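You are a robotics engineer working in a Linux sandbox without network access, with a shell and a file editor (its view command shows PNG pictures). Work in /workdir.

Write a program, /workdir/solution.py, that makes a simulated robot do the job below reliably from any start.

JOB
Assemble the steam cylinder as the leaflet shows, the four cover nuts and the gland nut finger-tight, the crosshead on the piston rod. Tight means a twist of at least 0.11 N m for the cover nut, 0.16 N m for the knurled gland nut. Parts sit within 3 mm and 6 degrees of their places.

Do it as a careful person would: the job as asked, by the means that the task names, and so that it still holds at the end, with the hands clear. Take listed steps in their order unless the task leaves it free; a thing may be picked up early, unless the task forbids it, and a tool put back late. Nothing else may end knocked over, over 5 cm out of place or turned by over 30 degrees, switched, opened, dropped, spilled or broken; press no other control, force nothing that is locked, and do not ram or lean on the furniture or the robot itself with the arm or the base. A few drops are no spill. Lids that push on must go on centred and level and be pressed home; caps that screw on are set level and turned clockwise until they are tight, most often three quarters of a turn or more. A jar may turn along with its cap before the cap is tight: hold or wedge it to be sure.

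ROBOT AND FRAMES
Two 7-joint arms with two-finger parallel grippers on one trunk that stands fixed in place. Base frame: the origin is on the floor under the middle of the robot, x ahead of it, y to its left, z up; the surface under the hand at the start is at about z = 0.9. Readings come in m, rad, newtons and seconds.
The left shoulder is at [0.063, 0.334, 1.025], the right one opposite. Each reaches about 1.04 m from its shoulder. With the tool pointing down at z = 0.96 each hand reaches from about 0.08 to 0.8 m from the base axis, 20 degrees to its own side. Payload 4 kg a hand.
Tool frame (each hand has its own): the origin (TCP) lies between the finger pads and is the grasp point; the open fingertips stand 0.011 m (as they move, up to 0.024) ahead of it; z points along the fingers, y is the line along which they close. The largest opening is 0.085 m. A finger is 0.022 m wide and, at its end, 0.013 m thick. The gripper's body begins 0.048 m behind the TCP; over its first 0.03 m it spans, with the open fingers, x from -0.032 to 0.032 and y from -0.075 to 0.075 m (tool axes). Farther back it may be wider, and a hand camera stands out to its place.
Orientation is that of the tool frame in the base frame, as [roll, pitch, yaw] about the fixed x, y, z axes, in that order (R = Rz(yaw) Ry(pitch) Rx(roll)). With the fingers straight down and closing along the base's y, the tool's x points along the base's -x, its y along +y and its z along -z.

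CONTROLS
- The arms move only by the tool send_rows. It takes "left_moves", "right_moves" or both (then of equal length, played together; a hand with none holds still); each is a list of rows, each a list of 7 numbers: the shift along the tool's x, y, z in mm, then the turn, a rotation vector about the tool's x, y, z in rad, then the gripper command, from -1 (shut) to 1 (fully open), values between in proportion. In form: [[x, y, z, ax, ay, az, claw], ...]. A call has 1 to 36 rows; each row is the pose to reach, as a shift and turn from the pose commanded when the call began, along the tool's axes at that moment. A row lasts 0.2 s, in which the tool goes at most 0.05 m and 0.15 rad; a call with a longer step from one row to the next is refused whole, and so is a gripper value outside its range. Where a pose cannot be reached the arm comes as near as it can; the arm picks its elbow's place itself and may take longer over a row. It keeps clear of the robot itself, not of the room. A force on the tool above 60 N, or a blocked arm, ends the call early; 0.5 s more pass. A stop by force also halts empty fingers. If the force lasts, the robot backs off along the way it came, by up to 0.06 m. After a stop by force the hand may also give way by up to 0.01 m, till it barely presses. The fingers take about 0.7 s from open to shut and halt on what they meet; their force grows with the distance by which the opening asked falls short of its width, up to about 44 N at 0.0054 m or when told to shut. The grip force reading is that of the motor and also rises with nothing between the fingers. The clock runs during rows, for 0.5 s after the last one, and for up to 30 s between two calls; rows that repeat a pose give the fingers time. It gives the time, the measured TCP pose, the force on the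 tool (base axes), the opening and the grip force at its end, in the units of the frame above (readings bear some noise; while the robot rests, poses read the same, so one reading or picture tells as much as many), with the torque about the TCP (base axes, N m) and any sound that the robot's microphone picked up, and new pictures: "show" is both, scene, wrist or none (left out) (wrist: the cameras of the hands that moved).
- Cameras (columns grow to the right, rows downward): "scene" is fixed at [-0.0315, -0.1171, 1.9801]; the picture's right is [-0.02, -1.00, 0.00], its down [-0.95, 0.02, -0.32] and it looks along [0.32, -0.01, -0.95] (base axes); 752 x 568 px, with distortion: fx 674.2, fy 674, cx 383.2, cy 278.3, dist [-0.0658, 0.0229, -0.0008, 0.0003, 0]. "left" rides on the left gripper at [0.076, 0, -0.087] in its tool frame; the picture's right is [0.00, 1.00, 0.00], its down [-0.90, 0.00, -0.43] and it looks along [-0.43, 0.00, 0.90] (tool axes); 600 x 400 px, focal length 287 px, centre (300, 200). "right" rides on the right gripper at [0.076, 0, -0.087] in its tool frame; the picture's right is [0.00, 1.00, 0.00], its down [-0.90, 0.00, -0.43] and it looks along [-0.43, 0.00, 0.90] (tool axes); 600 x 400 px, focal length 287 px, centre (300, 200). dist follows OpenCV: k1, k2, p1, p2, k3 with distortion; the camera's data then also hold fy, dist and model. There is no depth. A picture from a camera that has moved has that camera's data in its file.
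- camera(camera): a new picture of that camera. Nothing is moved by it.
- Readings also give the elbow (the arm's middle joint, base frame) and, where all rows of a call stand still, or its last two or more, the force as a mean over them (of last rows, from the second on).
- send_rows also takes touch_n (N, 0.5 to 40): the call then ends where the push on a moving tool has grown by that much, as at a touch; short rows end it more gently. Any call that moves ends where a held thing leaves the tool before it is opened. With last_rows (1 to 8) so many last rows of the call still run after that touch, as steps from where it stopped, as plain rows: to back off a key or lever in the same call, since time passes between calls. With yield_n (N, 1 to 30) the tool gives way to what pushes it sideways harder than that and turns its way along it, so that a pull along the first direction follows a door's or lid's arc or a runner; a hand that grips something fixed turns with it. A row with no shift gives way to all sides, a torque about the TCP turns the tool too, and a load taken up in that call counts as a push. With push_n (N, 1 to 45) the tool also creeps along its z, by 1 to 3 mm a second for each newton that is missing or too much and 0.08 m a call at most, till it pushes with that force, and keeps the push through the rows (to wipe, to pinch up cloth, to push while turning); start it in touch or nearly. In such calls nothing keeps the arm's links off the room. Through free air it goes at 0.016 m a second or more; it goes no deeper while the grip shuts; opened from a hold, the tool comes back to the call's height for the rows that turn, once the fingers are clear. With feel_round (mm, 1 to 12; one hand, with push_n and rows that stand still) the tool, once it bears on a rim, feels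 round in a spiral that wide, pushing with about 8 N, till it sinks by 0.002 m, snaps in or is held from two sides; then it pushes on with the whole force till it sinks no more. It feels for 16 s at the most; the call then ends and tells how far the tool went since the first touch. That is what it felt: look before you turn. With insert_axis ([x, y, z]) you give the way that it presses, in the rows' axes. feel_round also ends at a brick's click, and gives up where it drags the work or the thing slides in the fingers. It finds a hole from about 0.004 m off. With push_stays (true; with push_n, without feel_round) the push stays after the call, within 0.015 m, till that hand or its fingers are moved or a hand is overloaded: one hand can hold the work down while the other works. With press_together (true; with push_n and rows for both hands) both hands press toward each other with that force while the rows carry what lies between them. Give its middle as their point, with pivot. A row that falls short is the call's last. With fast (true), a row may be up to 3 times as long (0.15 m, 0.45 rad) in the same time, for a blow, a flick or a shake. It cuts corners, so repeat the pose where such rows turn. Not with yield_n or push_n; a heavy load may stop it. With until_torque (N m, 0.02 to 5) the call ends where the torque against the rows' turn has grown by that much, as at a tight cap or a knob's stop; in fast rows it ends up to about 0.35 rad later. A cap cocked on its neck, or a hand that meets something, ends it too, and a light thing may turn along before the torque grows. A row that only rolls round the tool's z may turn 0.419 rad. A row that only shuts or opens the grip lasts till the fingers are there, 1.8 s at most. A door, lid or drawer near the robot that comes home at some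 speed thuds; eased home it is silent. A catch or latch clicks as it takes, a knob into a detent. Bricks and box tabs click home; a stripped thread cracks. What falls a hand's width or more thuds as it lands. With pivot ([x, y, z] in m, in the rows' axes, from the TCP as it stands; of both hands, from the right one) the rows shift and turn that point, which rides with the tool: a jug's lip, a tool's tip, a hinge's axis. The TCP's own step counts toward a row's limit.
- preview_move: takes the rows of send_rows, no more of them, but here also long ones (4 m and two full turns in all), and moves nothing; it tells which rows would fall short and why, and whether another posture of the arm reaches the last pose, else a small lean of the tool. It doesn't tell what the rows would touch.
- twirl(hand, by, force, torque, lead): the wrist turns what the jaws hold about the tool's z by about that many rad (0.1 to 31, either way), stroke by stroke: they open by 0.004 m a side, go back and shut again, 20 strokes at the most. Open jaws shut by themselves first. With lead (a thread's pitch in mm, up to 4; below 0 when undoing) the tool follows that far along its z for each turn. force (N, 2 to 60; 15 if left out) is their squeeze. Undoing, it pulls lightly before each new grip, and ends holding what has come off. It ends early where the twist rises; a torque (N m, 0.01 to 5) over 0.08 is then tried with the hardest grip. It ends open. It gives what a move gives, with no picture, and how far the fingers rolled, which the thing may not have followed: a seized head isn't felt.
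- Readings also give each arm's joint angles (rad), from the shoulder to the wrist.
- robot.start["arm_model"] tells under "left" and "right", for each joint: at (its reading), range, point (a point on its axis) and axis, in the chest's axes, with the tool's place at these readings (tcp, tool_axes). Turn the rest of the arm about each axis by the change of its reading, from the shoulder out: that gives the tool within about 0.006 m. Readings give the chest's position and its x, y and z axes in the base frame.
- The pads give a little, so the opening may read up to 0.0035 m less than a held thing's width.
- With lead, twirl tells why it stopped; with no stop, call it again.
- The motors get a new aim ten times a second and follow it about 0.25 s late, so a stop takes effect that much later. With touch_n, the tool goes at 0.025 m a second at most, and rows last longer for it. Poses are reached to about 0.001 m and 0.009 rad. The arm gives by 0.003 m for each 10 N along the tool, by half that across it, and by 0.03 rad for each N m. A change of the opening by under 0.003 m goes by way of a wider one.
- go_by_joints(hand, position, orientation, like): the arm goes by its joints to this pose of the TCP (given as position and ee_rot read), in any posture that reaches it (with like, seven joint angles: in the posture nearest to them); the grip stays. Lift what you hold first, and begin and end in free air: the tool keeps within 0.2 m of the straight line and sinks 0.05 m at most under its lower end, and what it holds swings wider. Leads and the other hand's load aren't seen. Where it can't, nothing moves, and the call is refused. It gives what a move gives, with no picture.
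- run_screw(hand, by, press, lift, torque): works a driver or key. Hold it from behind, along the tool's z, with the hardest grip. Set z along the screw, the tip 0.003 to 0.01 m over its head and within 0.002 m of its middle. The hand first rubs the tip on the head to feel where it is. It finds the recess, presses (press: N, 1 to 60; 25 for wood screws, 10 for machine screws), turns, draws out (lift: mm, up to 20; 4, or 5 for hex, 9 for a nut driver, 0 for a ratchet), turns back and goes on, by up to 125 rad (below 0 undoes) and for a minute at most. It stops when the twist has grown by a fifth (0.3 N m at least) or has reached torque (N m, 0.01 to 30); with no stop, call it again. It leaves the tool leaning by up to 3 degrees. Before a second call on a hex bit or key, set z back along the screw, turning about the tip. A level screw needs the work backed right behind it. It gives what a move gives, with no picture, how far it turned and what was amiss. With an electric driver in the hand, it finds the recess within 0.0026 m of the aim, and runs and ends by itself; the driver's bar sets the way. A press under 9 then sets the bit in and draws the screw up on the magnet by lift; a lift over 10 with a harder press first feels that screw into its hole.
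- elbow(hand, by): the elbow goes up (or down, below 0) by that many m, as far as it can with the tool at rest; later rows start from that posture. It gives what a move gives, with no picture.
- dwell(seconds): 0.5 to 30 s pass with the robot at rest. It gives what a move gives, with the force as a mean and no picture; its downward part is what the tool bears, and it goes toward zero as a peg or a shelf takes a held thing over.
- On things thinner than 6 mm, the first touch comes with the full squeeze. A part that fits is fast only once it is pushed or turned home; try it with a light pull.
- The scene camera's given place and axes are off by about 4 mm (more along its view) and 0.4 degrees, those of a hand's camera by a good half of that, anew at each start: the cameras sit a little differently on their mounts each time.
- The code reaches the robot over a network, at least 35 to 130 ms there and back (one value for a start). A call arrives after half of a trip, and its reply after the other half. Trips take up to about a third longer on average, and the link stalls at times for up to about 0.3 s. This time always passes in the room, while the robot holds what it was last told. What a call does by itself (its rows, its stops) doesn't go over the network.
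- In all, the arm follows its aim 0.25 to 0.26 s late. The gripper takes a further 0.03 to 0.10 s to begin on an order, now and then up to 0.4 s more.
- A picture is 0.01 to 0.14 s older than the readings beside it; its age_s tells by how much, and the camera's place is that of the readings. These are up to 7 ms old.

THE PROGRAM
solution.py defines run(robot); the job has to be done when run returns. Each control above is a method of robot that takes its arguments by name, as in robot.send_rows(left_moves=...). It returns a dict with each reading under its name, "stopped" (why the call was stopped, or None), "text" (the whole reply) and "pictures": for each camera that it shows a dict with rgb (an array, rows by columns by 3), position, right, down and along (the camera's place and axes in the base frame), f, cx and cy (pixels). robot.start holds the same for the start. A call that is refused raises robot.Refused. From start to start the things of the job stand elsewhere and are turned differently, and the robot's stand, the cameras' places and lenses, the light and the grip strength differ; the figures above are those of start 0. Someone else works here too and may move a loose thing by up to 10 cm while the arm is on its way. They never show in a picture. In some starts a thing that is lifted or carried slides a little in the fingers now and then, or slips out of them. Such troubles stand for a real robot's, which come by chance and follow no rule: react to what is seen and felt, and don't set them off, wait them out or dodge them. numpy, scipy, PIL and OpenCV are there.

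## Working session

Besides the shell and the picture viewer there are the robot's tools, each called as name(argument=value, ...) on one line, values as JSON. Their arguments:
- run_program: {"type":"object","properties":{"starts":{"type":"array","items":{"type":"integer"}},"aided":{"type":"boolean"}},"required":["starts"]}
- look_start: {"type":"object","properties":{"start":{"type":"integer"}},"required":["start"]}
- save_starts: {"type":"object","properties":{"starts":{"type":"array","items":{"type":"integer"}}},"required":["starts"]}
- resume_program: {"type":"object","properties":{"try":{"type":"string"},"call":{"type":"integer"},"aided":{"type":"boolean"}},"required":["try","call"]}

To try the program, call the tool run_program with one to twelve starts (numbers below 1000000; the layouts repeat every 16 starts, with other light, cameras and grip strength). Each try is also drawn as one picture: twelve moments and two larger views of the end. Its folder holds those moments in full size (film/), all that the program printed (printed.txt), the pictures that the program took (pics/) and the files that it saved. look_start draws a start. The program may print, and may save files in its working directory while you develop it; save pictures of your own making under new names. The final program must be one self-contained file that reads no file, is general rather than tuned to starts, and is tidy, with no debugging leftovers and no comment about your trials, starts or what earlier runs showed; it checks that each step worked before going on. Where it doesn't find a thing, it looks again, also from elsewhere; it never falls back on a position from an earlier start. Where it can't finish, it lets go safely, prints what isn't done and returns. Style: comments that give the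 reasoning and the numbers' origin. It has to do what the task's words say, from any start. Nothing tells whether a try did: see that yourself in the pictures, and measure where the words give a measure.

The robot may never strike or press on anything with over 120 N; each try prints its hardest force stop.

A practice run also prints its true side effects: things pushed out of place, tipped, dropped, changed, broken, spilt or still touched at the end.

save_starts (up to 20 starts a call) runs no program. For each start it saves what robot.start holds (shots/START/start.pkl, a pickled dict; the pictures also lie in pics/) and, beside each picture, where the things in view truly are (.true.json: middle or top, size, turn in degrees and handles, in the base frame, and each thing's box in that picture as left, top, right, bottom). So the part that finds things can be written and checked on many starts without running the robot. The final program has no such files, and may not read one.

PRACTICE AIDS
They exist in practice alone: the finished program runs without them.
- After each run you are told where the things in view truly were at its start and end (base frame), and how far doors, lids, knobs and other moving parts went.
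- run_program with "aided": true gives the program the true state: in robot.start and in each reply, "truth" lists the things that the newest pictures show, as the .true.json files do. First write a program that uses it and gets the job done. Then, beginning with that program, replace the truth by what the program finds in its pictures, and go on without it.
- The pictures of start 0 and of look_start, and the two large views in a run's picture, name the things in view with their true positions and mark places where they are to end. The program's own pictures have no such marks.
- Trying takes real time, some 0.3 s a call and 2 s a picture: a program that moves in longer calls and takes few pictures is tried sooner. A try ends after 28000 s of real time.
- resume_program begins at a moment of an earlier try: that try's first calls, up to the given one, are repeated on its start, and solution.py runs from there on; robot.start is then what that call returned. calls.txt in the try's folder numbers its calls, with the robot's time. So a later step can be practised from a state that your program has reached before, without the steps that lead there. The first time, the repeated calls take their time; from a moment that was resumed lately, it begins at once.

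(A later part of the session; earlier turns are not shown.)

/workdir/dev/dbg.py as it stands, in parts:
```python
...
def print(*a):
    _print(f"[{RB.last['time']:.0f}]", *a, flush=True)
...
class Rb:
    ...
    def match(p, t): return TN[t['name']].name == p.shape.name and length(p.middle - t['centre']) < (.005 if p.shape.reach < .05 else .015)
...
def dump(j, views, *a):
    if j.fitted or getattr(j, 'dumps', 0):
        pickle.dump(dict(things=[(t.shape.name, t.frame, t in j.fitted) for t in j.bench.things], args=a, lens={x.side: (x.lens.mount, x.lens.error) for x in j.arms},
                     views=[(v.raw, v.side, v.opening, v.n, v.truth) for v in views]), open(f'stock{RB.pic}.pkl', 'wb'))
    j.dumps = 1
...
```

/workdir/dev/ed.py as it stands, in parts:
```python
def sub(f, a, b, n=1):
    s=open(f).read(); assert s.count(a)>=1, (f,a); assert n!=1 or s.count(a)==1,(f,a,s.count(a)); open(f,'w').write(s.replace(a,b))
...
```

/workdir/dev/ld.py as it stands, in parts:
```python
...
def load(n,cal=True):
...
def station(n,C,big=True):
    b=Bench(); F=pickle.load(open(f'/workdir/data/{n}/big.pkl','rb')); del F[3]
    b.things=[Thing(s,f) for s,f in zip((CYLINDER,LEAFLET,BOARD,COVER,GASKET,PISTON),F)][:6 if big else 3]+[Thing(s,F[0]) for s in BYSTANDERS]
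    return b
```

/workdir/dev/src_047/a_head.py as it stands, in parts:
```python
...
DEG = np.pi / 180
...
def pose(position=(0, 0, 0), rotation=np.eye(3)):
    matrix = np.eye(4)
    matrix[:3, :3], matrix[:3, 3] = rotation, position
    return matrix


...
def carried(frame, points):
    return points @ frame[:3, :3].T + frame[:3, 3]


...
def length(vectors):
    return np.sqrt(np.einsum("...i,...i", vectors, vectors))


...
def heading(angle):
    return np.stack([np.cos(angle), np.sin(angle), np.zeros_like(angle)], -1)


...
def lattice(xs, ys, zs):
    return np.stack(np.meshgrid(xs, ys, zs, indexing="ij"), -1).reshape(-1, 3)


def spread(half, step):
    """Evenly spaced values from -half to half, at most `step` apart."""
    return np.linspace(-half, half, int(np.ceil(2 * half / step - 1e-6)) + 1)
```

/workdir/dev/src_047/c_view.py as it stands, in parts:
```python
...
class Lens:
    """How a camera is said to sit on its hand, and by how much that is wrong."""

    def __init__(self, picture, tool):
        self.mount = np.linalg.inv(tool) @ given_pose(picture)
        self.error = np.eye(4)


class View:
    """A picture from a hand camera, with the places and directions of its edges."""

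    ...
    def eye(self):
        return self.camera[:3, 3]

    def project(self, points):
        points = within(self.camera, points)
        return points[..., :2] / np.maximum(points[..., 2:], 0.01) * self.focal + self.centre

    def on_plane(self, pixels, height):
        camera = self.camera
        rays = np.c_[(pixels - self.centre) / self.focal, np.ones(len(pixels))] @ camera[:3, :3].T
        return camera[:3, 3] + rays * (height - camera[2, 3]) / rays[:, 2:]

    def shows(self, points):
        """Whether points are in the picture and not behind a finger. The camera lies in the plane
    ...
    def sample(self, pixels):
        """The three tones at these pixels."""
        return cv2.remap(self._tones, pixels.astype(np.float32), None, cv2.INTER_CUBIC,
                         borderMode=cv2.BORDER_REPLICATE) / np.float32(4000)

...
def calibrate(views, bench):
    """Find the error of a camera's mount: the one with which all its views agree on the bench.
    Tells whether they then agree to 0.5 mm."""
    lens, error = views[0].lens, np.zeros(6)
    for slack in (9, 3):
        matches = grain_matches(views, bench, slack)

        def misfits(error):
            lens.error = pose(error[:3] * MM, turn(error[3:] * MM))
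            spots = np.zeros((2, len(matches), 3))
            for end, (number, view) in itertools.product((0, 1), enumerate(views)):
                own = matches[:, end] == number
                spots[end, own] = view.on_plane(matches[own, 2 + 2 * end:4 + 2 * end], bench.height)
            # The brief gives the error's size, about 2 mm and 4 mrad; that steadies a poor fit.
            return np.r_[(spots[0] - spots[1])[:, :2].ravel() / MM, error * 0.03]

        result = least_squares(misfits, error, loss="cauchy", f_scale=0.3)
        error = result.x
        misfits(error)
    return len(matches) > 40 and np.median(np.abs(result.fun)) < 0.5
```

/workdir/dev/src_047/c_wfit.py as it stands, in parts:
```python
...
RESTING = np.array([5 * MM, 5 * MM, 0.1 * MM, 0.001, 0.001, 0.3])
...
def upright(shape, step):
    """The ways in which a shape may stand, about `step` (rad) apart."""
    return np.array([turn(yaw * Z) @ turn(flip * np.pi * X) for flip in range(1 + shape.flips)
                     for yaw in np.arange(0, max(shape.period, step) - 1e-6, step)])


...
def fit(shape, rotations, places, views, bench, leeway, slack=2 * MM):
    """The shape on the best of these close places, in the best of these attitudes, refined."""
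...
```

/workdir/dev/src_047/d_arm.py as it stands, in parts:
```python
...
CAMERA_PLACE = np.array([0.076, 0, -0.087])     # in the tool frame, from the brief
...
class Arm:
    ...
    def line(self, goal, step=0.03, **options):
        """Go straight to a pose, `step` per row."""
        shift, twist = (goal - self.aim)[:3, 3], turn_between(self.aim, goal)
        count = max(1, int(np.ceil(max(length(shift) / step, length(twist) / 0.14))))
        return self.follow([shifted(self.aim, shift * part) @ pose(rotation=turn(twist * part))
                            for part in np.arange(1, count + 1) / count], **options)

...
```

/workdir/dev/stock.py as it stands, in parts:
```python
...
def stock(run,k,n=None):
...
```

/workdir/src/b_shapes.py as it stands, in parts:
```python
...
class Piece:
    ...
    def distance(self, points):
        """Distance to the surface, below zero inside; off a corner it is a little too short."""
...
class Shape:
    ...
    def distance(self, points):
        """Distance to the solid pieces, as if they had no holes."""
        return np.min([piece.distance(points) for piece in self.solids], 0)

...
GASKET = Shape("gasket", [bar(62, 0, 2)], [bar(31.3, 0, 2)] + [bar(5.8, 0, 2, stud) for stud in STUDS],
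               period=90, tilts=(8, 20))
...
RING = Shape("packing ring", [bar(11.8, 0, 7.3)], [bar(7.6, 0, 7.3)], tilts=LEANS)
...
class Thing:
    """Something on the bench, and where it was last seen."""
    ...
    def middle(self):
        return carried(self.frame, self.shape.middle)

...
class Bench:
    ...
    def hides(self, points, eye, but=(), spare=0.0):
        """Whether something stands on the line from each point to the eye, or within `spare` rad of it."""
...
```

```bash
cd /workdir && ls runs/047_start406/pics | head -12; cat runs/047_start406/pics/$(ls runs/047_start406/pics | grep json | sed -n 8p); grep -n "by_colour\|face_tones\|is_copper\|BUSH" solution.py
```

```text
000_left.json
000_left.png
000_right.json
000_right.png
000_scene.json
000_scene.png
007_left.json
007_left.png
009_right.json
009_right.png
012_left.json
012_left.png
{"position": [0.1711, 0.0524, 1.2032], "right": [-0.0003, 1.0, -0.0002], "down": [0.9062, 0.0004, 0.4229], "along": [0.4229, -0.0001, -0.9062], "f": 286.9, "cx": 300.0, "cy": 200.0, "age_s": 0.101}278:BUSH = Shape("neck bush", [bar(11.8, 0, 8.3)], [bar(7.8, 0, 8.3)], tilts=LEANS)
777:def face_tones(part, views, bench):
786:def is_copper(part, views, bench):
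788:    return face_tones(part, views, bench)[1] > 2 * np.log(1.5)
791:def by_colour(part, views, bench):
794:    if part.shape not in (BUSH, RING):
796:    bronze = face_tones(part, views, bench) @ (0.6, 1)
797:    return part.shape if np.isnan(bronze) else BUSH if bronze > 3.35 else RING
828:        if thing.score > least and (shape is not GASKET or is_copper(thing, views, bench)):
833:        thing.shape = by_colour(thing, views, bench)
1202:    BUSH: [Pinch(4, 24, 2.7, AROUND)],
1363:PARTS = {GASKET: 1, COVER: 1, PISTON: 1, GLAND: 1, CROSSHEAD: 1, RING: 2, BUSH: 1, NUT: 4}
1485:                part.shape = by_colour(part, views, self.bench)
1488:            count = self.missing(shape) + (self.missing(BUSH) if shape is RING else 0)
1489:            if count > 0 and shape is not BUSH:
1550:        part.shape = by_colour(part, views, self.bench)
1889:                        and (part.shape is not GASKET or is_copper(part, views, self.bench))):
2078:             + [("neck bush", BUSH, job.fit_packing)]
```

```bash
cd /workdir && cat > dev/t_col3.py <<'EOF'
exec(open('/workdir/dev/stock.py').read())
import re,glob
rows=[]
part_no=int(sys.argv[1])
lay={}
def tone(v,pts): return v.sample(v.project(pts)[None])[0]
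seen=set()
runs=[]
for run in sorted(glob.glob('runs/0[2-4]*_start*')):
    s=int(run.split('start')[1])
    if not os.path.isdir(run+'/pics'): continue
    L=sorted([f for f in os.listdir(run+'/pics') if f.endswith('.png') and not f.startswith('000')],key=lambda f:int(f.split('_')[0]))
    if len(L)<40 or s in seen: continue
    seen.add(s); runs.append((run,s,L))
for run,s,L in runs[part_no::2]:
    n=s%16
    if n not in lay:
        V,C,T,lens=load(n); lay[n]=(station(n,C),[t for t in (T.values() if isinstance(T,dict) else T) if t['name'] in('neck bush','packing ring','copper gasket') and t['tilt']<3])
    b,T=lay[n]
    for k,f in enumerate(L,1):
        d=json.load(open(f'{run}/pics/{f[:-4]}.json')); d=d.get('camera',d)
        side='left' if 'left' in f else 'right'
        want=[]
        for t in T:
            c=np.array(t['centre'])-d['position']; z=c@d['along']
            if 0.05<z and length(c)<0.45 and abs(c@d['right']/z)<.95 and abs(c@d['down']/z)<.62 and (k<=17 or (length(c)<.22 and t['name']!='copper gasket')): want.append(t)
        if not want and not 3<=k<=17: continue
        d['rgb']=cv2.imread(f'{run}/pics/{f}')[:,:,::-1].copy()
        lens=Lens.__new__(Lens); lens.error=np.eye(4); lens.mount=pose(CAMERA_PLACE,np.array([[0,1,0],[-.903,0,-.43],[-.43,0,.903]]).T)
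        v=View(d,lens,.0853 if k<=17 else .033)
        allt=v._tones/4000.
        if k<=17:
            pix=lattice(np.arange(20,580,20),np.arange(20,380,20),0)[:,:2]; g=v.on_plane(pix,b.height)
            ok=v.shows(g)&(b.distance(g+.02*Z)>.019)&~b.hides(g,v.eye)&(g[:,0]>b.things[0].middle[0]-.18)&(g[:,0]<b.things[0].middle[0]+.22)
            fing=np.median(allt[cv2.erode(1-v.free,np.ones((21,21)))>0],0)
            rows.append(dict(kind='wood',s=s,k=k,side=side,n=ok.sum(),t=np.median(tone(v,g[ok]),0) if ok.sum()>10 else None,whole=np.median(allt[v.free>0][::7],0),fing=fing))
        for t in want:
            sh=SH[t['name']]; p=np.array(t['centre'])-sh.middle
            if sh is GASKET: part=Thing(sh,pose(p))
            else:
                part=fit(RING,upright(RING,1),p+lattice(spread(.006,.0015),spread(.006,.0015),0),[v],b,RESTING)
                if part.score<.5: continue
            radius=(part.shape.solids[0].half[0]+part.shape.holes[0].half[0])/2
            face=carried(part.frame,radius*heading(np.arange(12)*30*DEG)+part.shape.height*Z)
            ok=v.shows(face)&~b.hides(face,v.eye,[part])
            if ok.sum()<8: continue
            ann=p+(sh.half[0]+.012)*heading(np.arange(24)*15*DEG); ok2=v.shows(ann)&~b.hides(ann,v.eye)
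            rows.append(dict(kind=t['name'].split()[1],s=s,k=k,side=side,t=np.median(tone(v,face[ok]),0),d=length(v.eye-part.middle),score=part.score,ann=np.median(tone(v,ann[ok2]),0) if ok2.sum()>5 else None,c=tuple(t['centre']),whole=np.median(allt[v.free>0][::7],0)))
    print(run,len(rows),flush=True)
pickle.dump(rows,open(f'v/col{part_no}.pkl','wb'))
EOF
(OMP_NUM_THREADS=1 python3 dev/t_col3.py 0 > v/c0.log 2>&1 &) ; OMP_NUM_THREADS=1 timeout 560 python3 dev/t_col3.py 1 > v/c1.log 2>&1; sleep 10; tail -3 v/c0.log v/c1.log
```

```text
tail: option used in invalid context -- 3
```

```bash
cd /workdir && tail -n 3 v/c0.log; tail -n 3 v/c1.log; ls -la v/col*.pkl
```

```text
runs/047_start406 1567
runs/047_start412 1614
runs/047_start414 1666
runs/047_start407 1562
runs/047_start413 1613
runs/047_start415 1656
-rw-r--r-- 1 agent agent 103546 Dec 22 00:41 v/col.pkl
-rw-r--r-- 1 agent agent 376832 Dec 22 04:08 v/col0.pkl
-rw-r--r-- 1 agent agent 375960 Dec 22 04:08 v/col1.pkl
```

```bash
cd /workdir && cat > dev/t_col4.py <<'EOF'
import pickle,numpy as np,cv2,collections
R=pickle.load(open('v/col0.pkl','rb'))+pickle.load(open('v/col1.pkl','rb'))
W=collections.defaultdict(list); F=collections.defaultdict(list)
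for r in R:
    if r['kind']=='wood' and r['t'] is not None and r['n']>40: W[r['s'],r['side']].append(r['t']); F[r['s'],r['side']].append(r['fing'])
sd=np.array([np.std(v,0) for v in W.values()]); W={k:np.median(v,0) for k,v in W.items()}; F={k:np.median(v,0) for k,v in F.items()}
w=np.array(list(W.values())); f=np.array(list(F.values()))
np.set_printoptions(precision=2,suppress=True)
print(len(W),'cams; wood mean',w.mean(0),'sd',w.std(0),'min',w.min(0),'max',w.max(0),'sd within',sd.mean(0))
print('finger mean',f.mean(0),'sd',f.std(0),'wood-finger sd',(w-f).std(0))
print('406',W[406,'left'],W[406,'right'],F[406,'left'],F[406,'right'])
P=[r for r in R if r['kind'] in('ring','bush','gasket') and (r['s'],r['side']) in W]
print([ (round(r['t']@(0.6,1,0),2),r['side'][0]) for r in P if r['s']==406 and r['kind']=='ring'])
im=np.full((600,1800,3),255,np.uint8)
col={'bush':(0,0,255),'ring':(0,0,0),'gasket':(255,120,0)}
for r in P:
    ref=W[r['s'],r['side']]; t=r['t']; big=2 if r['d']<.22 else 1
    cv2.circle(im,(int((t[0]-2.5)/3.2*600),int(500-t[1]/3*500)),big,col[r['kind']],-1)
    u=t-ref; cv2.circle(im,(600+int((u[0]+2.6)/3.2*600),int(500-(u[1]+1.1)/3*500)),big,col[r['kind']],-1)
    cv2.circle(im,(1200+int((u[2]+1)/2*600),int(500-(u[1]+1.1)/3*500)),big,col[r['kind']],-1)
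cv2.line(im,(0,int(500-(3.35-1.5)/3*500)),(600,int(500-(3.35-.6*5.7)/3*500)),(0,160,0))
for x in(600,1200): cv2.line(im,(x,0),(x,600),(0,0,0))
for v in (-2.5,-2,-1.5,-1,-.5,0,.5): cv2.putText(im,str(v),(600+int((v+2.6)/3.2*600),595),0,.4,(255,0,0))
for v in (-1.5,-1,-.5,0,.5,1,1.5): cv2.putText(im,str(v),(602,int(500-(v+1.1)/3*500)),0,.4,(255,0,0))
cv2.imwrite('v/m.png',im)
EOF
python3 dev/t_col4.py
```

```text
140 cams; wood mean [5.1  0.79 0.11] sd [0.12 0.15 0.03] min [4.67 0.39 0.04] max [5.4  1.65 0.17] sd within [0.07 0.03 0.01]
finger mean [3.65 0.22 0.01] sd [0.12 0.16 0.03] wood-finger sd [0.09 0.04 0.01]
406 [5.08 1.14 0.16] [5.16 1.65 0.12] [3.74 0.57 0.04] [ 3.67  1.2  -0.05]
[(np.float64(3.27), 'l'), (np.float64(3.99), 'r'), (np.float64(3.25), 'l'), (np.float64(4.06), 'r'), (np.float64(2.94), 'l'), (np.float64(3.17), 'l'), (np.float64(3.13), 'l'), (np.float64(3.84), 'r'), (np.float64(3.77), 'r'), (np.float64(3.83), 'r'), (np.float64(3.8), 'r'), (np.float64(2.99), 'l'), (np.float64(2.92), 'l'), (np.float64(2.71), 'l'), (np.float64(2.66), 'l'), (np.float64(3.44), 'r'), (np.float64(2.71), 'l'), (np.float64(2.67), 'l'), (np.float64(2.64), 'l'), (np.float64(2.89), 'l'), (np.float64(2.73), 'l'), (np.float64(2.55), 'l'), (np.float64(3.62), 'r')]
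```

View /workdir/v/m.png

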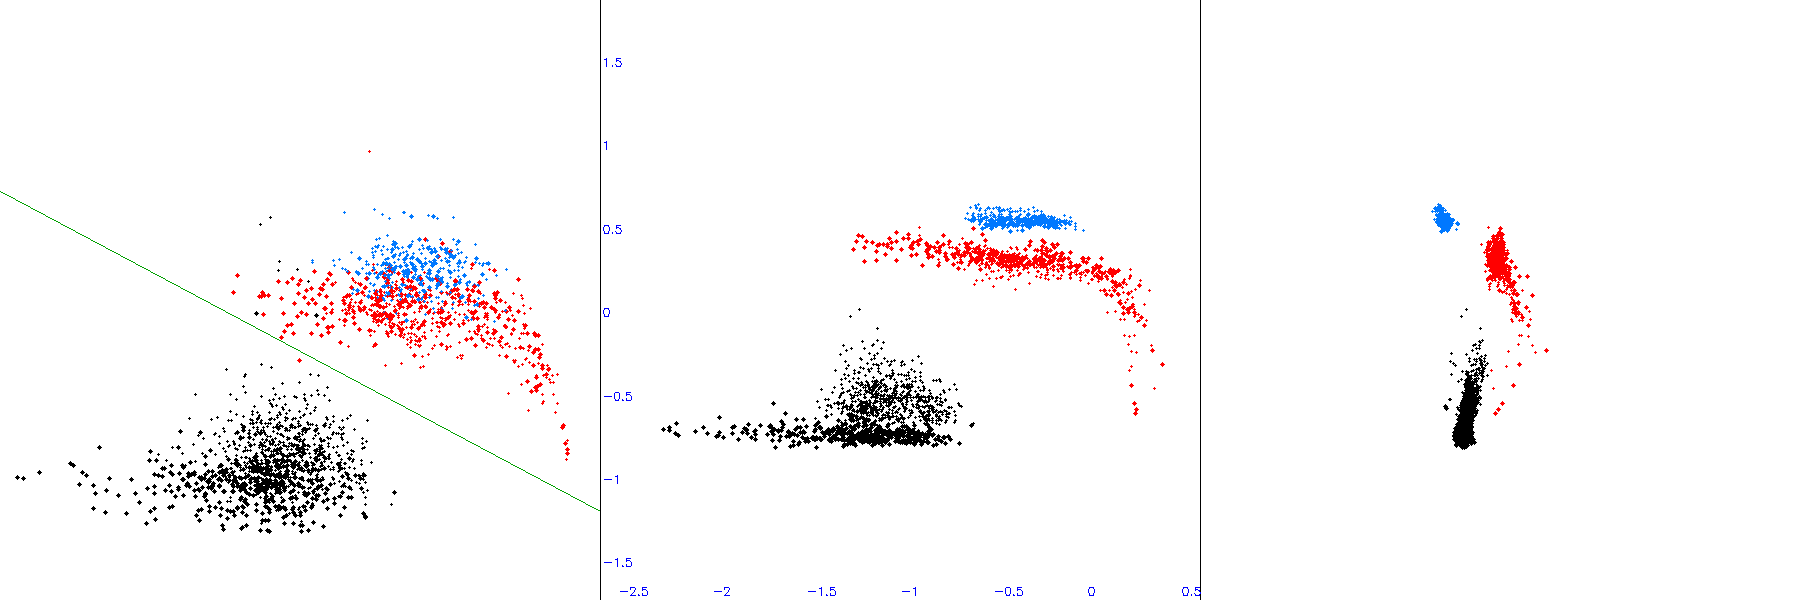

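```bash
cd /workdir && cat >> dev/t_col4.py <<'EOF'
H=collections.defaultdict(list)
for r in R:
    if r['kind']=='wood' and r['k']>=5: H[r['s'],r['side']].append(r['whole'])
H={k:np.median(v,0) for k,v in H.items()}
d=np.array([H[k]-W[k] for k in W]); print('whole-wood',d.mean(0),d.std(0),d.min(0),d.max(0))
for name,REF in(('wood',W),('whole',H)):
  for kind in('ring','bush','gasket'):
    for close in(0,1):
        v=np.array([(r['t']-REF[r['s'],r['side']])[:2] for r in P if r['kind']==kind and (r['d']<.22)==close])
        if len(v): print(name,kind,close,len(v),np.percentile(v@(0.6,1),[0,1,50,99,100]),np.percentile(v[:,1],[0,50,100]))
print(sorted((round(float(v[1]),2),k) for k,v in W.items())[:5],sorted((round(float(v[1]),2),k) for k,v in W.items())[-8:])
print(sorted((round(float(v[0]),2),k) for k,v in W.items())[:5],sorted((round(float(v[0]),2),k) for k,v in W.items())[-5:])
EOF
python3 dev/t_col4.py | tail -n 14; sed -n 1680,2090p solution.py
```

```text
wood ring 0 710 [-1.48 -1.39 -1.12 -0.83 -0.69] [-0.72 -0.51  0.04]
wood ring 1 444 [-2.03 -1.98 -1.43 -1.17 -1.03] [-0.78 -0.71 -0.52]
wood bush 0 384 [-0.22 -0.15  0.1   0.37  0.42] [-0.43  0.31  0.53]
wood bush 1 266 [-0.42 -0.37  0.09  0.36  0.39] [-0.58  0.35  0.53]
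wood gasket 0 279 [0.2  0.21 0.35 0.52 0.54] [0.52 0.58 0.67]
wood gasket 1 94 [0.19 0.2  0.37 0.47 0.49] [0.51 0.56 0.61]
whole ring 0 710 [-1.21 -1.19 -0.85 -0.42 -0.23] [-0.65 -0.35  0.4 ]
whole ring 1 444 [-1.87 -1.81 -1.23 -0.84 -0.73] [-0.73 -0.63 -0.12]
whole bush 0 384 [-0.04  0.04  0.38  0.7   0.72] [-0.35  0.41  0.96]
whole bush 1 266 [-0.17 -0.14  0.3   0.56  0.59] [-0.42  0.44  0.89]
whole gasket 0 279 [0.33 0.38 0.54 0.74 0.77] [0.58 0.67 0.82]
whole gasket 1 94 [0.39 0.41 0.55 0.71 0.71] [0.58 0.65 0.75]
[(0.39, (224, 'right')), (0.49, (207, 'right')), (0.5, (227, 'right')), (0.51, (104, 'right')), (0.51, (307, 'right'))] [(0.98, (105, 'left')), (0.98, (317, 'left')), (1.0, (304, 'right')), (1.08, (11, 'right')), (1.09, (247, 'right')), (1.14, (11, 'left')), (1.14, (406, 'left')), (1.65, (406, 'right'))]
[(4.67, (303, 'left')), (4.86, (238, 'left')), (4.86, (257, 'left')), (4.9, (229, 'left')), (4.9, (303, 'right'))] [(5.29, (230, 'left')), (5.29, (312, 'left')), (5.3, (333, 'right')), (5.32, (314, 'right')), (5.4, (403, 'right'))]

    def placings(self, arm):
        """Tool poses at which to let go of the held part, each with the part as it will then lie. First come
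        those after which the left hand can take it well, then any that right it, and last its old place."""
        held, cloud = arm.held, hand_points(arm.pinch.opening, arm.held_width)
        places = list(itertools.islice(self.spots(arm, held.shape), 60))
        demands = (True, True), (True, False), (False, False)
        for (righting, choosy), place in itertools.product(demands, places):
            tools = np.array([self.laid(arm, place, yaw, righting) for yaw in np.arange(24) * 15 * DEG])
            tools = tools[workable(arm, tools) & workable(arm, tools + pose(0.025 * Z) - pose())]
            for tool in sorted(tools, key=lambda tool: abs(arm.roll_of(tool) - arm.roll_of(arm.aim))):
                part = landed(Thing(held.shape, tool @ held.frame), place[2])
                body = carried(part.frame, held.shape.skin) + 4 * MM * Z
                if (side_room(shifted(tool, 2 * MM * Z), cloud, self.bench, []) < 2 * MM
                        or self.bench.distance(body).min() < 2 * MM):
                    continue
                regrasp = choosy and best_grasp([self.left], part, self.bench, only_square=is_upright(part))
                if not choosy or (regrasp and regrasp.stands and (regrasp.cost < 3 or not is_upright(part))):
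                    yield tool, part
        yield arm.source.frame @ np.linalg.inv(held.frame), arm.source

    def set_down(self, arm):
        """Put the held part on the bench and draw the hand back."""
        for tool, part in self.placings(arm):
            if arm.travel(shifted(tool, 0.025 * Z)):
                arm.check_hold()
                arm.touch(-0.033 * Z, 3 + 60 * part.shape.reach)
                arm.check_hold()
                arm.release()
                self.bench.things.append(part)
                arm.withdraw(HOVER)
                return part
        raise Hopeless(f"there is no free place to set the {arm.held.shape.name} down")

    def wipe(self, arm):
        """A nut or ring may wedge, out of the camera's sight, on a fingertip that has been in its hole.
        The tips then touch the bench some 9 mm early, and a firm rub or two takes it off.
        Gives the places where they rubbed."""
        arm.poked, rubbed, way = False, [], 0.02 * X
        for place in itertools.islice(self.spots(arm, RING), 60):
            tool = arm.with_roll(pose(place + (fingertip(arm.width) + 2 * MM) * Z, FINGERS_DOWN),
                                 np.clip(arm.roll_of(arm.aim), -2.5, 2.5))
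            if (len(rubbed) < 4 and all(length(place - other) > 0.05 for other in rubbed)
                    and all(side_room(end, arm.cloud(), self.bench, []) > 2 * MM
                            for end in (tool, shifted(tool, way)))
                    and arm.travel(backed(tool, 0.018))):
                arm.touch(-0.026 * Z, 3)
                wedged = arm.tool[2, 3] > tool[2, 3] + MM
                if wedged:
                    arm.rub(way, 20)
                    rubbed.append(place)
                arm.withdraw(HOVER)
                if not wedged:
                    break
        return rubbed

    def drag(self, part):
        """Press lightly on a part that lies too close to something, and draw it into the open.
        False if there is no way to."""
        for arm, tool, way in drags(self.arms, part, self.bench, self.chance):
            self.use(arm).opening = 0.0
            if arm.travel(backed(tool, HOVER)):
                if arm.line(backed(tool, 0.012), step=5 * MM, touch_n=6):
                    arm.settle(backed(tool, 0.008))
                    if arm.touch(tool[:3, 2] * 0.024, 3):
                        arm.rub(way, 5)
                        part.frame, arm.poked = shifted(part.frame, way), True
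                arm.withdraw(HOVER)
                self.recover(part.middle)
                return True
        return False

    def shift_out(self, part):
        """Bring a part that cannot be taken squarely to a better place, or at least nearer to that.
        A small part is dragged rather than taken by a poor grasp, the more so once tries have failed."""
        grasp = best_grasp(self.arms, part, self.bench)
        poor = grasp is None or (grasp.cost > (18 if self.tries < 2 else 12) and part.shape.reach < 0.02)
        if poor and self.drag(part):
            return
        if grasp is None:
            raise Trouble(f"the {part.shape.name} lies where the fingers cannot get at it", part.middle)
        if self.take(part, grasp):
            self.set_down(grasp.arm)

    def fetch(self, shape):
        """End with a part of this kind held squarely in the left hand."""
        for _ in range(8):
            part = self.locate(shape)
            grasp = best_grasp([self.left], part, self.bench, only_square=True)
            if grasp is None or grasp.cost > 7.5:
                self.shift_out(part)
            elif self.take(part, grasp):
                return
        raise Trouble(f"the {shape.name} would not come to lie where it can be taken", part.middle)

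    def recover(self, place):
        """Empty the hands, and look again where things may have changed: round a place, if one is given."""
        places = [] if place is None else [place]
        for arm in self.arms:
            if arm.held and arm.holds():
                self.set_down(arm)
            elif arm.held:
                arm.release()
                places = [arm.tool[:3, 3]]
            elif arm.poked:
                places += self.wipe(arm)[-1:]
        for place in places:
            self.look_round(place)


# ------------------------------------------------------------------------------------ the job

# Heights above the bench, measured on the cylinder and by assembling it (m).
FLANGE, STUD_TOP, BORE_BOTTOM, ROD_TOP = 0.100, 0.127, 0.022, 0.167
COVER_SEAT, COVER_TOP, BOX_TOP = 0.098, 0.113, 0.143
NUT_START, GLAND_START, GLAND_SEAT, CROSSHEAD_SEAT = 0.122, 0.139, 0.133, 0.151
PITCH = 1.5 * MM
# The twists asked for, plus three times the scatter of the mean reading. The weakest grip slips at 0.24.
NUT_TWIST, GLAND_TWIST = 0.11 + 0.065, 0.16 + 0.065


class Assembly(Station):
    """The steps of the leaflet. Each finds its part in the left hand and leaves the hand clear."""

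    def seat(self, height, at=np.zeros(3), yaw=0.0):
        return self.cylinder.frame @ pose(at + height * Z, turn(yaw * Z))

    def bring(self, seats, gate):
        """Carry the held part to 15 mm above the height at which it first meets something, over the
        handiest of some equally good seats. Gives that seat."""
        arm = self.left

        def tools(seat):
            tool = seat @ np.linalg.inv(arm.held.frame)
            return [arm.canted(shifted(tool, (self.place(0, 0, gate + 0.015) - seat[:3, 3]) * Z)), tool]

        for seat in sorted(seats, key=lambda seat: abs(arm.roll_of(tools(seat)[0]) - arm.roll_of(arm.aim))):
            try:
                if arm.reaches(tools(seat)).all() and arm.travel(tools(seat)[0]):
                    if not self.sight_held(arm, HELD):
                        raise Trouble(f"the {arm.held.shape.name} has shifted or tipped in the fingers")
                    return seat
            except Trouble:
                # Lost right above its seat, it may well have fallen into place, as the next check will show.
                if arm.holds() or length((arm.tool - tools(seat)[0])[:2, 3]) > 0.012:
                    raise
                return seat
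        raise Trouble(f"there is no clear way to the cylinder with the {arm.held.shape.name}")

    def slide_on(self, seat, gates, force, slack=6 * MM):
        """Lower the held part till its underside is at the seat. `gates` are the heights at which it
        may catch on an edge: just above each the hand is set right, and on one it feels round. It counts
        as down within `slack`, or in the end within a third of the last gate: it may slide in the fingers."""
        arm, name = self.left, self.left.held.shape.name

        def gap():
            return carried(arm.tool, arm.held.frame[:3, 3])[2] - seat[2, 3]

        def tool(above, yaw=0.0):
            return shifted(seat, above * Z) @ spun(yaw) @ np.linalg.inv(arm.held.frame)

        heights = [self.place(0, 0, gate)[2] - seat[2, 3] for gate in gates]
        try:
            arm.check_hold()
            arm.line(tool(heights[0] + 4 * MM), step=5 * MM, touch_n=force)
            for gate, after in zip(heights, heights[1:] + [-6 * MM]):
                for yaw in np.array([0, 0, 1.2, -1.2]) * DEG:
                    arm.settle(tool(gate + 4 * MM, yaw), arm.held.frame[:3, 3])
                    depth = gap() - after - 4 * MM
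                    if arm.touch(-depth * Z, force) and gap() > max(after + 5 * MM, slack):
                        arm.check_hold()
                        arm.feel_round(force + 2)
                        arm.touch(-max(gap() - after - 4 * MM, MM) * Z, force)
                    arm.check_hold()
                    if gap() < max(after + 6 * MM, slack):
                        break
                if gap() > max(after + 6 * MM, slack, gate / 3):
                    raise Trouble(f"the {name} sticks {gap() / MM:.0f} mm above its place")
        except Trouble:
            if arm.holds():         # else it may well have fallen into place, as the next check will show
                arm.withdraw(heights[0] + 0.015 - gap())
                raise

    def let_go(self, seat, rise):
        """Open, count the part as fitted, and lift the hand clear."""
        part = Thing(self.left.held.shape, seat)
        self.left.release()
        self.bench.things.append(part)
        self.fitted.append(part)
        self.left.withdraw(rise)
        return part

    def not_fitted(self, part, why):
        """Count a part as lost again; gives the trouble to be raised."""
        self.fitted.remove(part)
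        self.bench.things.remove(part)
        return Trouble(f"the {part.shape.name} {why}", part.middle)

    def confirm(self, part):
        """Pictures from two or more sides must show the part within 2 mm and 4 degrees of its seat."""
        views, bearing = [], np.arctan2(*(self.cylinder.middle - part.middle)[1::-1])
        for swing in (-0.8, 0.8, 2.4, -2.4):
            view = self.left.look_at(part.middle, bearing + swing, 0.22, 35 * DEG)
            views += [view] if view else []
            if len(views) >= 2:
                seen = refine(part, views, self.bench, LEANING)
                askew = turn_between(part.frame, seen.frame)[:3 if part.shape.period else 2]
                placed = length(seen.middle - part.middle) < 2 * MM and length(askew) < 4 * DEG
                if (seen.score > FAINT and placed
                        and (part.shape is not GASKET or is_copper(part, views, self.bench))):
                    return
        raise self.not_fitted(part, "does not sit in its place")

    def fit_gasket(self):
        seat = self.bring([self.seat(FLANGE, yaw=quarter * np.pi / 2) for quarter in range(4)], STUD_TOP)
        # The fingertips reach below the gasket and must stop short of the flange, so it drops the rest.
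        below = fingertip(self.left.width) - self.left.held.frame[2, 3]
        self.slide_on(shifted(seat, (max(below, 0) + 4 * MM) * Z), [STUD_TOP], 3)
        self.confirm(self.let_go(seat, 0.04))

    def fit_piston(self):
        seat = self.bring([self.seat(BORE_BOTTOM, yaw=yaw) for yaw in np.arange(8) * np.pi / 4], STUD_TOP)
        self.slide_on(seat, [FLANGE], 8, slack=0.012)
        self.confirm(self.let_go(seat, HOVER))
        self.bench.headroom = self.bench.height + CROSSHEAD.height + 0.015

    def fit_cover(self):
        seat = self.bring([self.seat(COVER_SEAT, yaw=quarter * np.pi / 2) for quarter in range(4)], ROD_TOP)
        self.slide_on(seat, [ROD_TOP, STUD_TOP - 3 * MM], 8, slack=2.5 * MM)
        self.confirm(self.let_go(seat, 0.06))

    def tighten(self, torque):
        """Turn the nut between the open fingers on by small steps, till three readings in a row come to
        `torque` on average. False if it still runs freely, or if the pads ride over its corners first."""
        arm, twists = self.left, []
        idle = arm.twist(4)
        arm.grip(0.0)
        for step in range(14):
            arm.roll(3 * DEG)
            twists.append(arm.twist(1) - idle)
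            if sum(twists[-3:]) > 3 * torque:
                return True
            if step > 5 and twists[-1] < torque / 4:
                break
        return False

    def screw(self, nut, start, sweep, torque):
        """Run the nut down in strokes of `sweep` from the tool pose `start`, tighten it, and lift
        the hand clear. Gives how far it has gone down its thread."""
        arm, width, turned = self.left, self.left.pinch.width, 0.0
        # If it fell from the fingers on the way down, it may lie under them.
        if length((start - arm.aim)[:3, 3]) > 8 * MM and not arm.line(start, step=2 * MM, touch_n=5):
            arm.withdraw(0.06)
            raise self.not_fitted(nut, "has missed its thread")
        arm.settle(start)
        for _ in range(int(10 * 2 * np.pi / sweep)):        # the longest thread has six turns
            # A light grip for the first turn, which lets the nut find its thread.
            arm.grip(width - 2.5 * MM if turned < 2 * np.pi else 0.0)
            if not width - 1.5 * MM < arm.width < width + 3.5 * MM:
                break
            # A stop takes effect late, and the hand then swings back: this only finds the seat.
            free = arm.roll(sweep, PITCH * sweep / (2 * np.pi), until_torque=0.15)
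            angle = arm.roll_of(arm.aim) - arm.roll_of(start)
            turned += angle
            arm.grip(width + 8 * MM)
            if not free:
                arm.unwind(start @ spun(angle % (60 * DEG)))        # back by whole faces of a hexagon
                tight = self.tighten(torque)
                arm.grip(width + 8 * MM)
                if tight:
                    nut.frame = pose(nut.frame[:3, 3], arm.aim[:3, :3] @ FINGERS_DOWN @ turn(np.pi / 2 * Z))
                    arm.withdraw(0.06)
                    return PITCH * turned / (2 * np.pi)
            arm.unwind(start)
        arm.grip(width + 8 * MM)
        arm.withdraw(0.06)
        raise self.not_fitted(nut, "has not taken to its thread")

    def fit_nut(self):
        """The nuts go on crosswise. The knuckles would meet the piston rod if the fingers closed
        toward it, so each stroke runs from 60 degrees before the tangent to 60 degrees past it."""
        arm = self.left
        stud = STUDS[[0, 2, 1, 3][sum(part.shape is NUT for part in self.fitted)]] * MM
        bearing, sweep = np.arctan2(stud[1], stud[0]), 120 * DEG
        starts = [self.seat(COVER_TOP + 3 * MM + fingertip(0.017), stud, bearing + side + sweep / 2)
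                  @ pose(rotation=FINGERS_DOWN) for side in (0, np.pi)]
        start = min(starts, key=lambda start: abs(arm.roll_of(start @ spun(sweep / 2))))
        seat = pose(self.place(*stud[:2], NUT_START), start[:3, :3] @ arm.held.frame[:3, :3])
        self.slide_on(self.bring([seat], STUD_TOP), [STUD_TOP], 3, slack=2.5 * MM)
        nut = self.let_go(shifted(seat, (COVER_TOP - NUT_START) * Z), 0.0)
        if self.screw(nut, start, sweep, NUT_TWIST) < NUT_START - COVER_TOP - PITCH:
            self.confirm(nut)

    def fit_packing(self):
        """A bush or ring is taken down the rod to the stuffing box, let fall in, and pressed flush."""
        arm = self.left
        seat = self.bring([self.seat(BOX_TOP, yaw=yaw) for yaw in np.arange(8) * np.pi / 4], ROD_TOP)
        self.slide_on(seat, [ROD_TOP], 3)
        dropped = not arm.holds()
        part = self.let_go(shifted(seat, -0.01 * Z), 0.012)
        if dropped:                 # it has gone down the rod, unless it is to be found elsewhere
            self.bench.things.remove(part)
            known = self.loose()
            for search in (lambda: self.look_round(part.middle), self.look_everywhere):
                search()
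                if not self.missing(part.shape) and any(
                        new not in known and new.score > CLEAR for new in self.loose(part.shape)):
                    self.fitted.remove(part)
                    raise Trouble(f"the {part.shape.name} has fallen beside the rod")
            self.bench.things.append(part)
        else:
            self.press_packing()

    def press_packing(self):
        """Press on its face till the fingertips rest on the stuffing box. If it has caught on the
        rim, let it and the rod come free, and press again from other sides."""
        arm = self.left
        above = self.seat(BOX_TOP + 0.012 + fingertip(0.017)) @ pose(rotation=FINGERS_DOWN)
        for force in (8, 8, 14, 20, 25):
            arm.grip(0.017)         # just round the rod
            arm.touch(-0.018 * Z, force)
            proud = arm.tool[2, 3] - fingertip(arm.width) - self.place(0, 0, BOX_TOP)[2]
            if proud < 3 * MM:
                return arm.withdraw(0.045)
            arm.grip(0.033)
            arm.withdraw(0.012 - proud)
            roll = arm.roll_of(arm.aim)
            arm.settle(arm.with_roll(above, roll - np.copysign(60 * DEG, roll)))
        arm.withdraw(0.045)
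        raise Hopeless(f"the packing stands {proud / MM:.0f} mm out of the stuffing box")

    def fit_gland(self):
        """Nothing is in the fingers' way up here, so each stroke takes most of the wrist's range."""
        arm, sweep = self.left, 280 * DEG
        around = self.seat(GLAND_START - 2 * MM + fingertip(0.045)) @ pose(rotation=FINGERS_DOWN)
        start = arm.with_roll(around, -sweep / 2)
        seat = pose(self.place(0, 0, GLAND_START), start[:3, :3] @ arm.held.frame[:3, :3])
        self.slide_on(self.bring([seat], ROD_TOP), [ROD_TOP - 0.01], 4)
        gland = self.let_go(shifted(seat, (GLAND_SEAT - GLAND_START) * Z), 0.0)
        self.screw(gland, start, sweep, GLAND_TWIST)
        self.confirm(gland)

    def fit_crosshead(self):
        """The leaflet shows it with its pin hole toward the cylinder's port face."""
        seat = self.bring([self.seat(CROSSHEAD_SEAT, yaw=yaw) for yaw in (np.pi / 2, -np.pi / 2)], ROD_TOP)
        self.slide_on(seat, [ROD_TOP], 6)
        if self.left.holds():
            self.left.touch(-5 * MM * Z, 12)
        self.confirm(self.let_go(seat, 0.05))

    def clear_surroundings(self):
        """With the cover on, the hand no longer fits beside the cylinder: find and move such parts first."""
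        if not self.tries and any(self.missing(shape) > 0 for shape in PARTS):
            self.look_everywhere(0.04)
        covered = Bench()
        for _ in range(12):
            covered.things = self.bench.things + [Thing(COVER, self.seat(COVER_SEAT))]
            for part in sorted(self.loose(), key=lambda part: -length(part.middle - self.cylinder.middle)):
                if part.shape is not COVER and length((part.middle - self.cylinder.middle)[:2]) < 0.16:
                    grasp = best_grasp([self.left], part, covered, only_square=True)
                    if grasp is None or grasp.cost > 5:
                        self.shift_out(part)
                        break
            else:
                return

    def attempt(self, shape, step):
        """Fetch the part, if any, and do the step; what goes wrong is cleared up and tried again."""
        trouble = None
        for self.tries in range(8):
            try:
                if trouble:
                    self.recover(trouble.place)
                if shape:
                    self.fetch(shape)
                return step()
            except Trouble as new:
                trouble = new
                print(f"trying again: {trouble}")
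        raise Hopeless(str(trouble))

    def finish(self):
        """Set down what is held and take both hands away."""
        for arm in self.arms:
            try:
                if arm.held and arm.holds():
                    self.set_down(arm)
                arm.park()
            except Exception as fault:
                print(f"while clearing away: {fault}")


def run(robot):
    job = Assembly(robot)
    steps = ([("finding the things", None, job.survey),
              ("gasket", GASKET, job.fit_gasket), ("piston", PISTON, job.fit_piston),
              ("room round the cylinder", None, job.clear_surroundings), ("back cover", COVER, job.fit_cover)]
             + [(f"cover nut {number}", NUT, job.fit_nut) for number in (1, 2, 3, 4)]
             + [("neck bush", BUSH, job.fit_packing)]
             + [(f"packing ring {number}", RING, job.fit_packing) for number in (1, 2)]
             + [("gland nut", GLAND, job.fit_gland), ("crosshead", CROSSHEAD, job.fit_crosshead)])
    try:
        while steps:
            job.attempt(*steps[0][1:])
            print(f"done: {steps.pop(0)[0]}")
    except Exception as fault:      # whatever it is, the hands are to be emptied and taken away
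        print(f"giving up: {fault}. Not done: {', '.join(step[0] for step in steps)}")
    job.finish()
```

save_starts(starts=[500,501,502,503,504,505,506,507,508,509,510,511,512,513,514,515,516,517,518,519])

```text
shots/500: start.pkl, pics/000_scene.true.json, pics/000_right.true.json, pics/000_left.true.json
shots/501: start.pkl, pics/000_scene.true.json, pics/000_right.true.json, pics/000_left.true.json
shots/502: start.pkl, pics/000_scene.true.json, pics/000_right.true.json, pics/000_left.true.json
shots/503: start.pkl, pics/000_scene.true.json, pics/000_right.true.json, pics/000_left.true.json
shots/504: start.pkl, pics/000_scene.true.json, pics/000_right.true.json, pics/000_left.true.json
shots/505: start.pkl, pics/000_scene.true.json, pics/000_right.true.json, pics/000_left.true.json
shots/506: start.pkl, pics/000_scene.true.json, pics/000_right.true.json, pics/000_left.true.json
shots/507: start.pkl, pics/000_scene.true.json, pics/000_right.true.json, pics/000_left.true.json
shots/508: start.pkl, pics/000_scene.true.json, pics/000_right.true.json, pics/000_left.true.json
shots/509: start.pkl, pics/000_scene.true.json, pics/000_right.true.json, pics/000_left.true.json
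shots/510: start.pkl, pics/000_scene.true.json, pics/000_right.true.json, pics/000_left.true.json
shots/511: start.pkl, pics/000_scene.true.json, pics/000_right.true.json, pics/000_left.true.json
shots/512: start.pkl, pics/000_scene.true.json, pics/000_right.true.json, pics/000_left.true.json
shots/513: start.pkl, pics/000_scene.true.json, pics/000_right.true.json, pics/000_left.true.json
shots/514: start.pkl, pics/000_scene.true.json, pics/000_right.true.json, pics/000_left.true.json
shots/515: start.pkl, pics/000_scene.true.json, pics/000_right.true.json, pics/000_left.true.json
shots/516: start.pkl, pics/000_scene.true.json, pics/000_right.true.json, pics/000_left.true.json
shots/517: start.pkl, pics/000_scene.true.json, pics/000_right.true.json, pics/000_left.true.json
shots/518: start.pkl, pics/000_scene.true.json, pics/000_right.true.json, pics/000_left.true.json
shots/519: start.pkl, pics/000_scene.true.json, pics/000_right.true.json, pics/000_left.true.json
```

```bash
cd /workdir && cat dev/ed.py && python3 - <<'EOF'
exec(open('/workdir/dev/ed.py').read())
sub(C,'''    """How a camera is said to sit on its hand, and by how much that is wrong."""
''','''    """How a camera is said to sit on its hand, by how much that is wrong, and how it shows colours."""
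''')
sub(C,'''        self.error = np.eye(4)


class View''','''        self.error = np.eye(4)
        self.wood = np.zeros(3)     # the tones of the bare bench, against which all colours are judged


class View''')
sub(C,'''    Tells whether they then agree to 0.5 mm."""''','''    Tells whether they then agree to 0.5 mm; if so, the bench's colour at those spots is noted too."""''')
sub(C,'''    return len(matches) > 40 and np.median(np.abs(result.fun)) < 0.5
''','''    if len(matches) <= 40 or np.median(np.abs(result.fun)) > 0.5:
        return False
    lens.wood = np.median([views[int(match[0])].sample(match[None, None, 2:4]) for match in matches], (0, 1, 2))
    return True
''')
EOF
grep -n "def face_tones" -A 24 src/*.py
```

```text
def sub(f, a, b, n=1):
    s=open(f).read(); assert s.count(a)>=1, (f,a); assert n!=1 or s.count(a)==1,(f,a,s.count(a)); open(f,'w').write(s.replace(a,b))
def cut(f, a, b, new):
    s=open(f).read(); i=s.index(a); j=s.index(b,i) if b else len(s); open(f,'w').write(s[:i]+new+s[j:])
A,B,C,W,D,E,F,G=['/workdir/src/'+f+'.py' for f in 'a_head b_shapes c_view c_wfit d_arm e_grasp f_station g_job'.split()]
src/c_wfit.py:178:def face_tones(part, views, bench):
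src/c_wfit.py-179-    """The middling brightness and redness (as in View) of a flat ring's face; NaN if it does not show."""
src/c_wfit.py-180-    radius = (part.shape.solids[0].half[0] + part.shape.holes[0].half[0]) / 2
src/c_wfit.py-181-    face = carried(part.frame, radius * heading(np.arange(12) * 30 * DEG) + part.shape.height * Z)
src/c_wfit.py-182-    tones = np.concatenate([view.sample(view.project(face)[None])[
src/c_wfit.py-183-        0, view.shows(face) & ~bench.hides(face, view.eye, [part]), :2] for view in views])
src/c_wfit.py-184-    return np.median(tones, 0) if len(tones) else np.full(2, np.nan)
src/c_wfit.py-185-
src/c_wfit.py-186-
src/c_wfit.py-187-def is_copper(part, views, bench):
src/c_wfit.py-188-    """On copper, red is over twice blue; on the steel flange, shaped like the gasket, they are equal."""
src/c_wfit.py-189-    return face_tones(part, views, bench)[1] > 2 * np.log(1.5)
src/c_wfit.py-190-
src/c_wfit.py-191-
src/c_wfit.py-192-def by_colour(part, views, bench):
src/c_wfit.py-193-    """The part's shape: the bronze bush and a black packing ring differ in little but colour. Glare
src/c_wfit.py-194-    makes the bronze paler but brighter; weighed thus, it measures 3.5 to 4.2 and the packing 2 to 3.2."""
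src/c_wfit.py-195-    if part.shape not in (BUSH, RING):
src/c_wfit.py-196-        return part.shape
src/c_wfit.py-197-    bronze = face_tones(part, views, bench) @ (0.6, 1)
src/c_wfit.py-198-    return part.shape if np.isnan(bronze) else BUSH if bronze > 3.35 else RING
src/c_wfit.py-199-
src/c_wfit.py-200-
src/c_wfit.py-201-def searches(shape, middle, half, views, bench, tower):
src/c_wfit.py-202-    """Series of fits, the most promising first: of the shape standing, then leaning, then aloft."""
```

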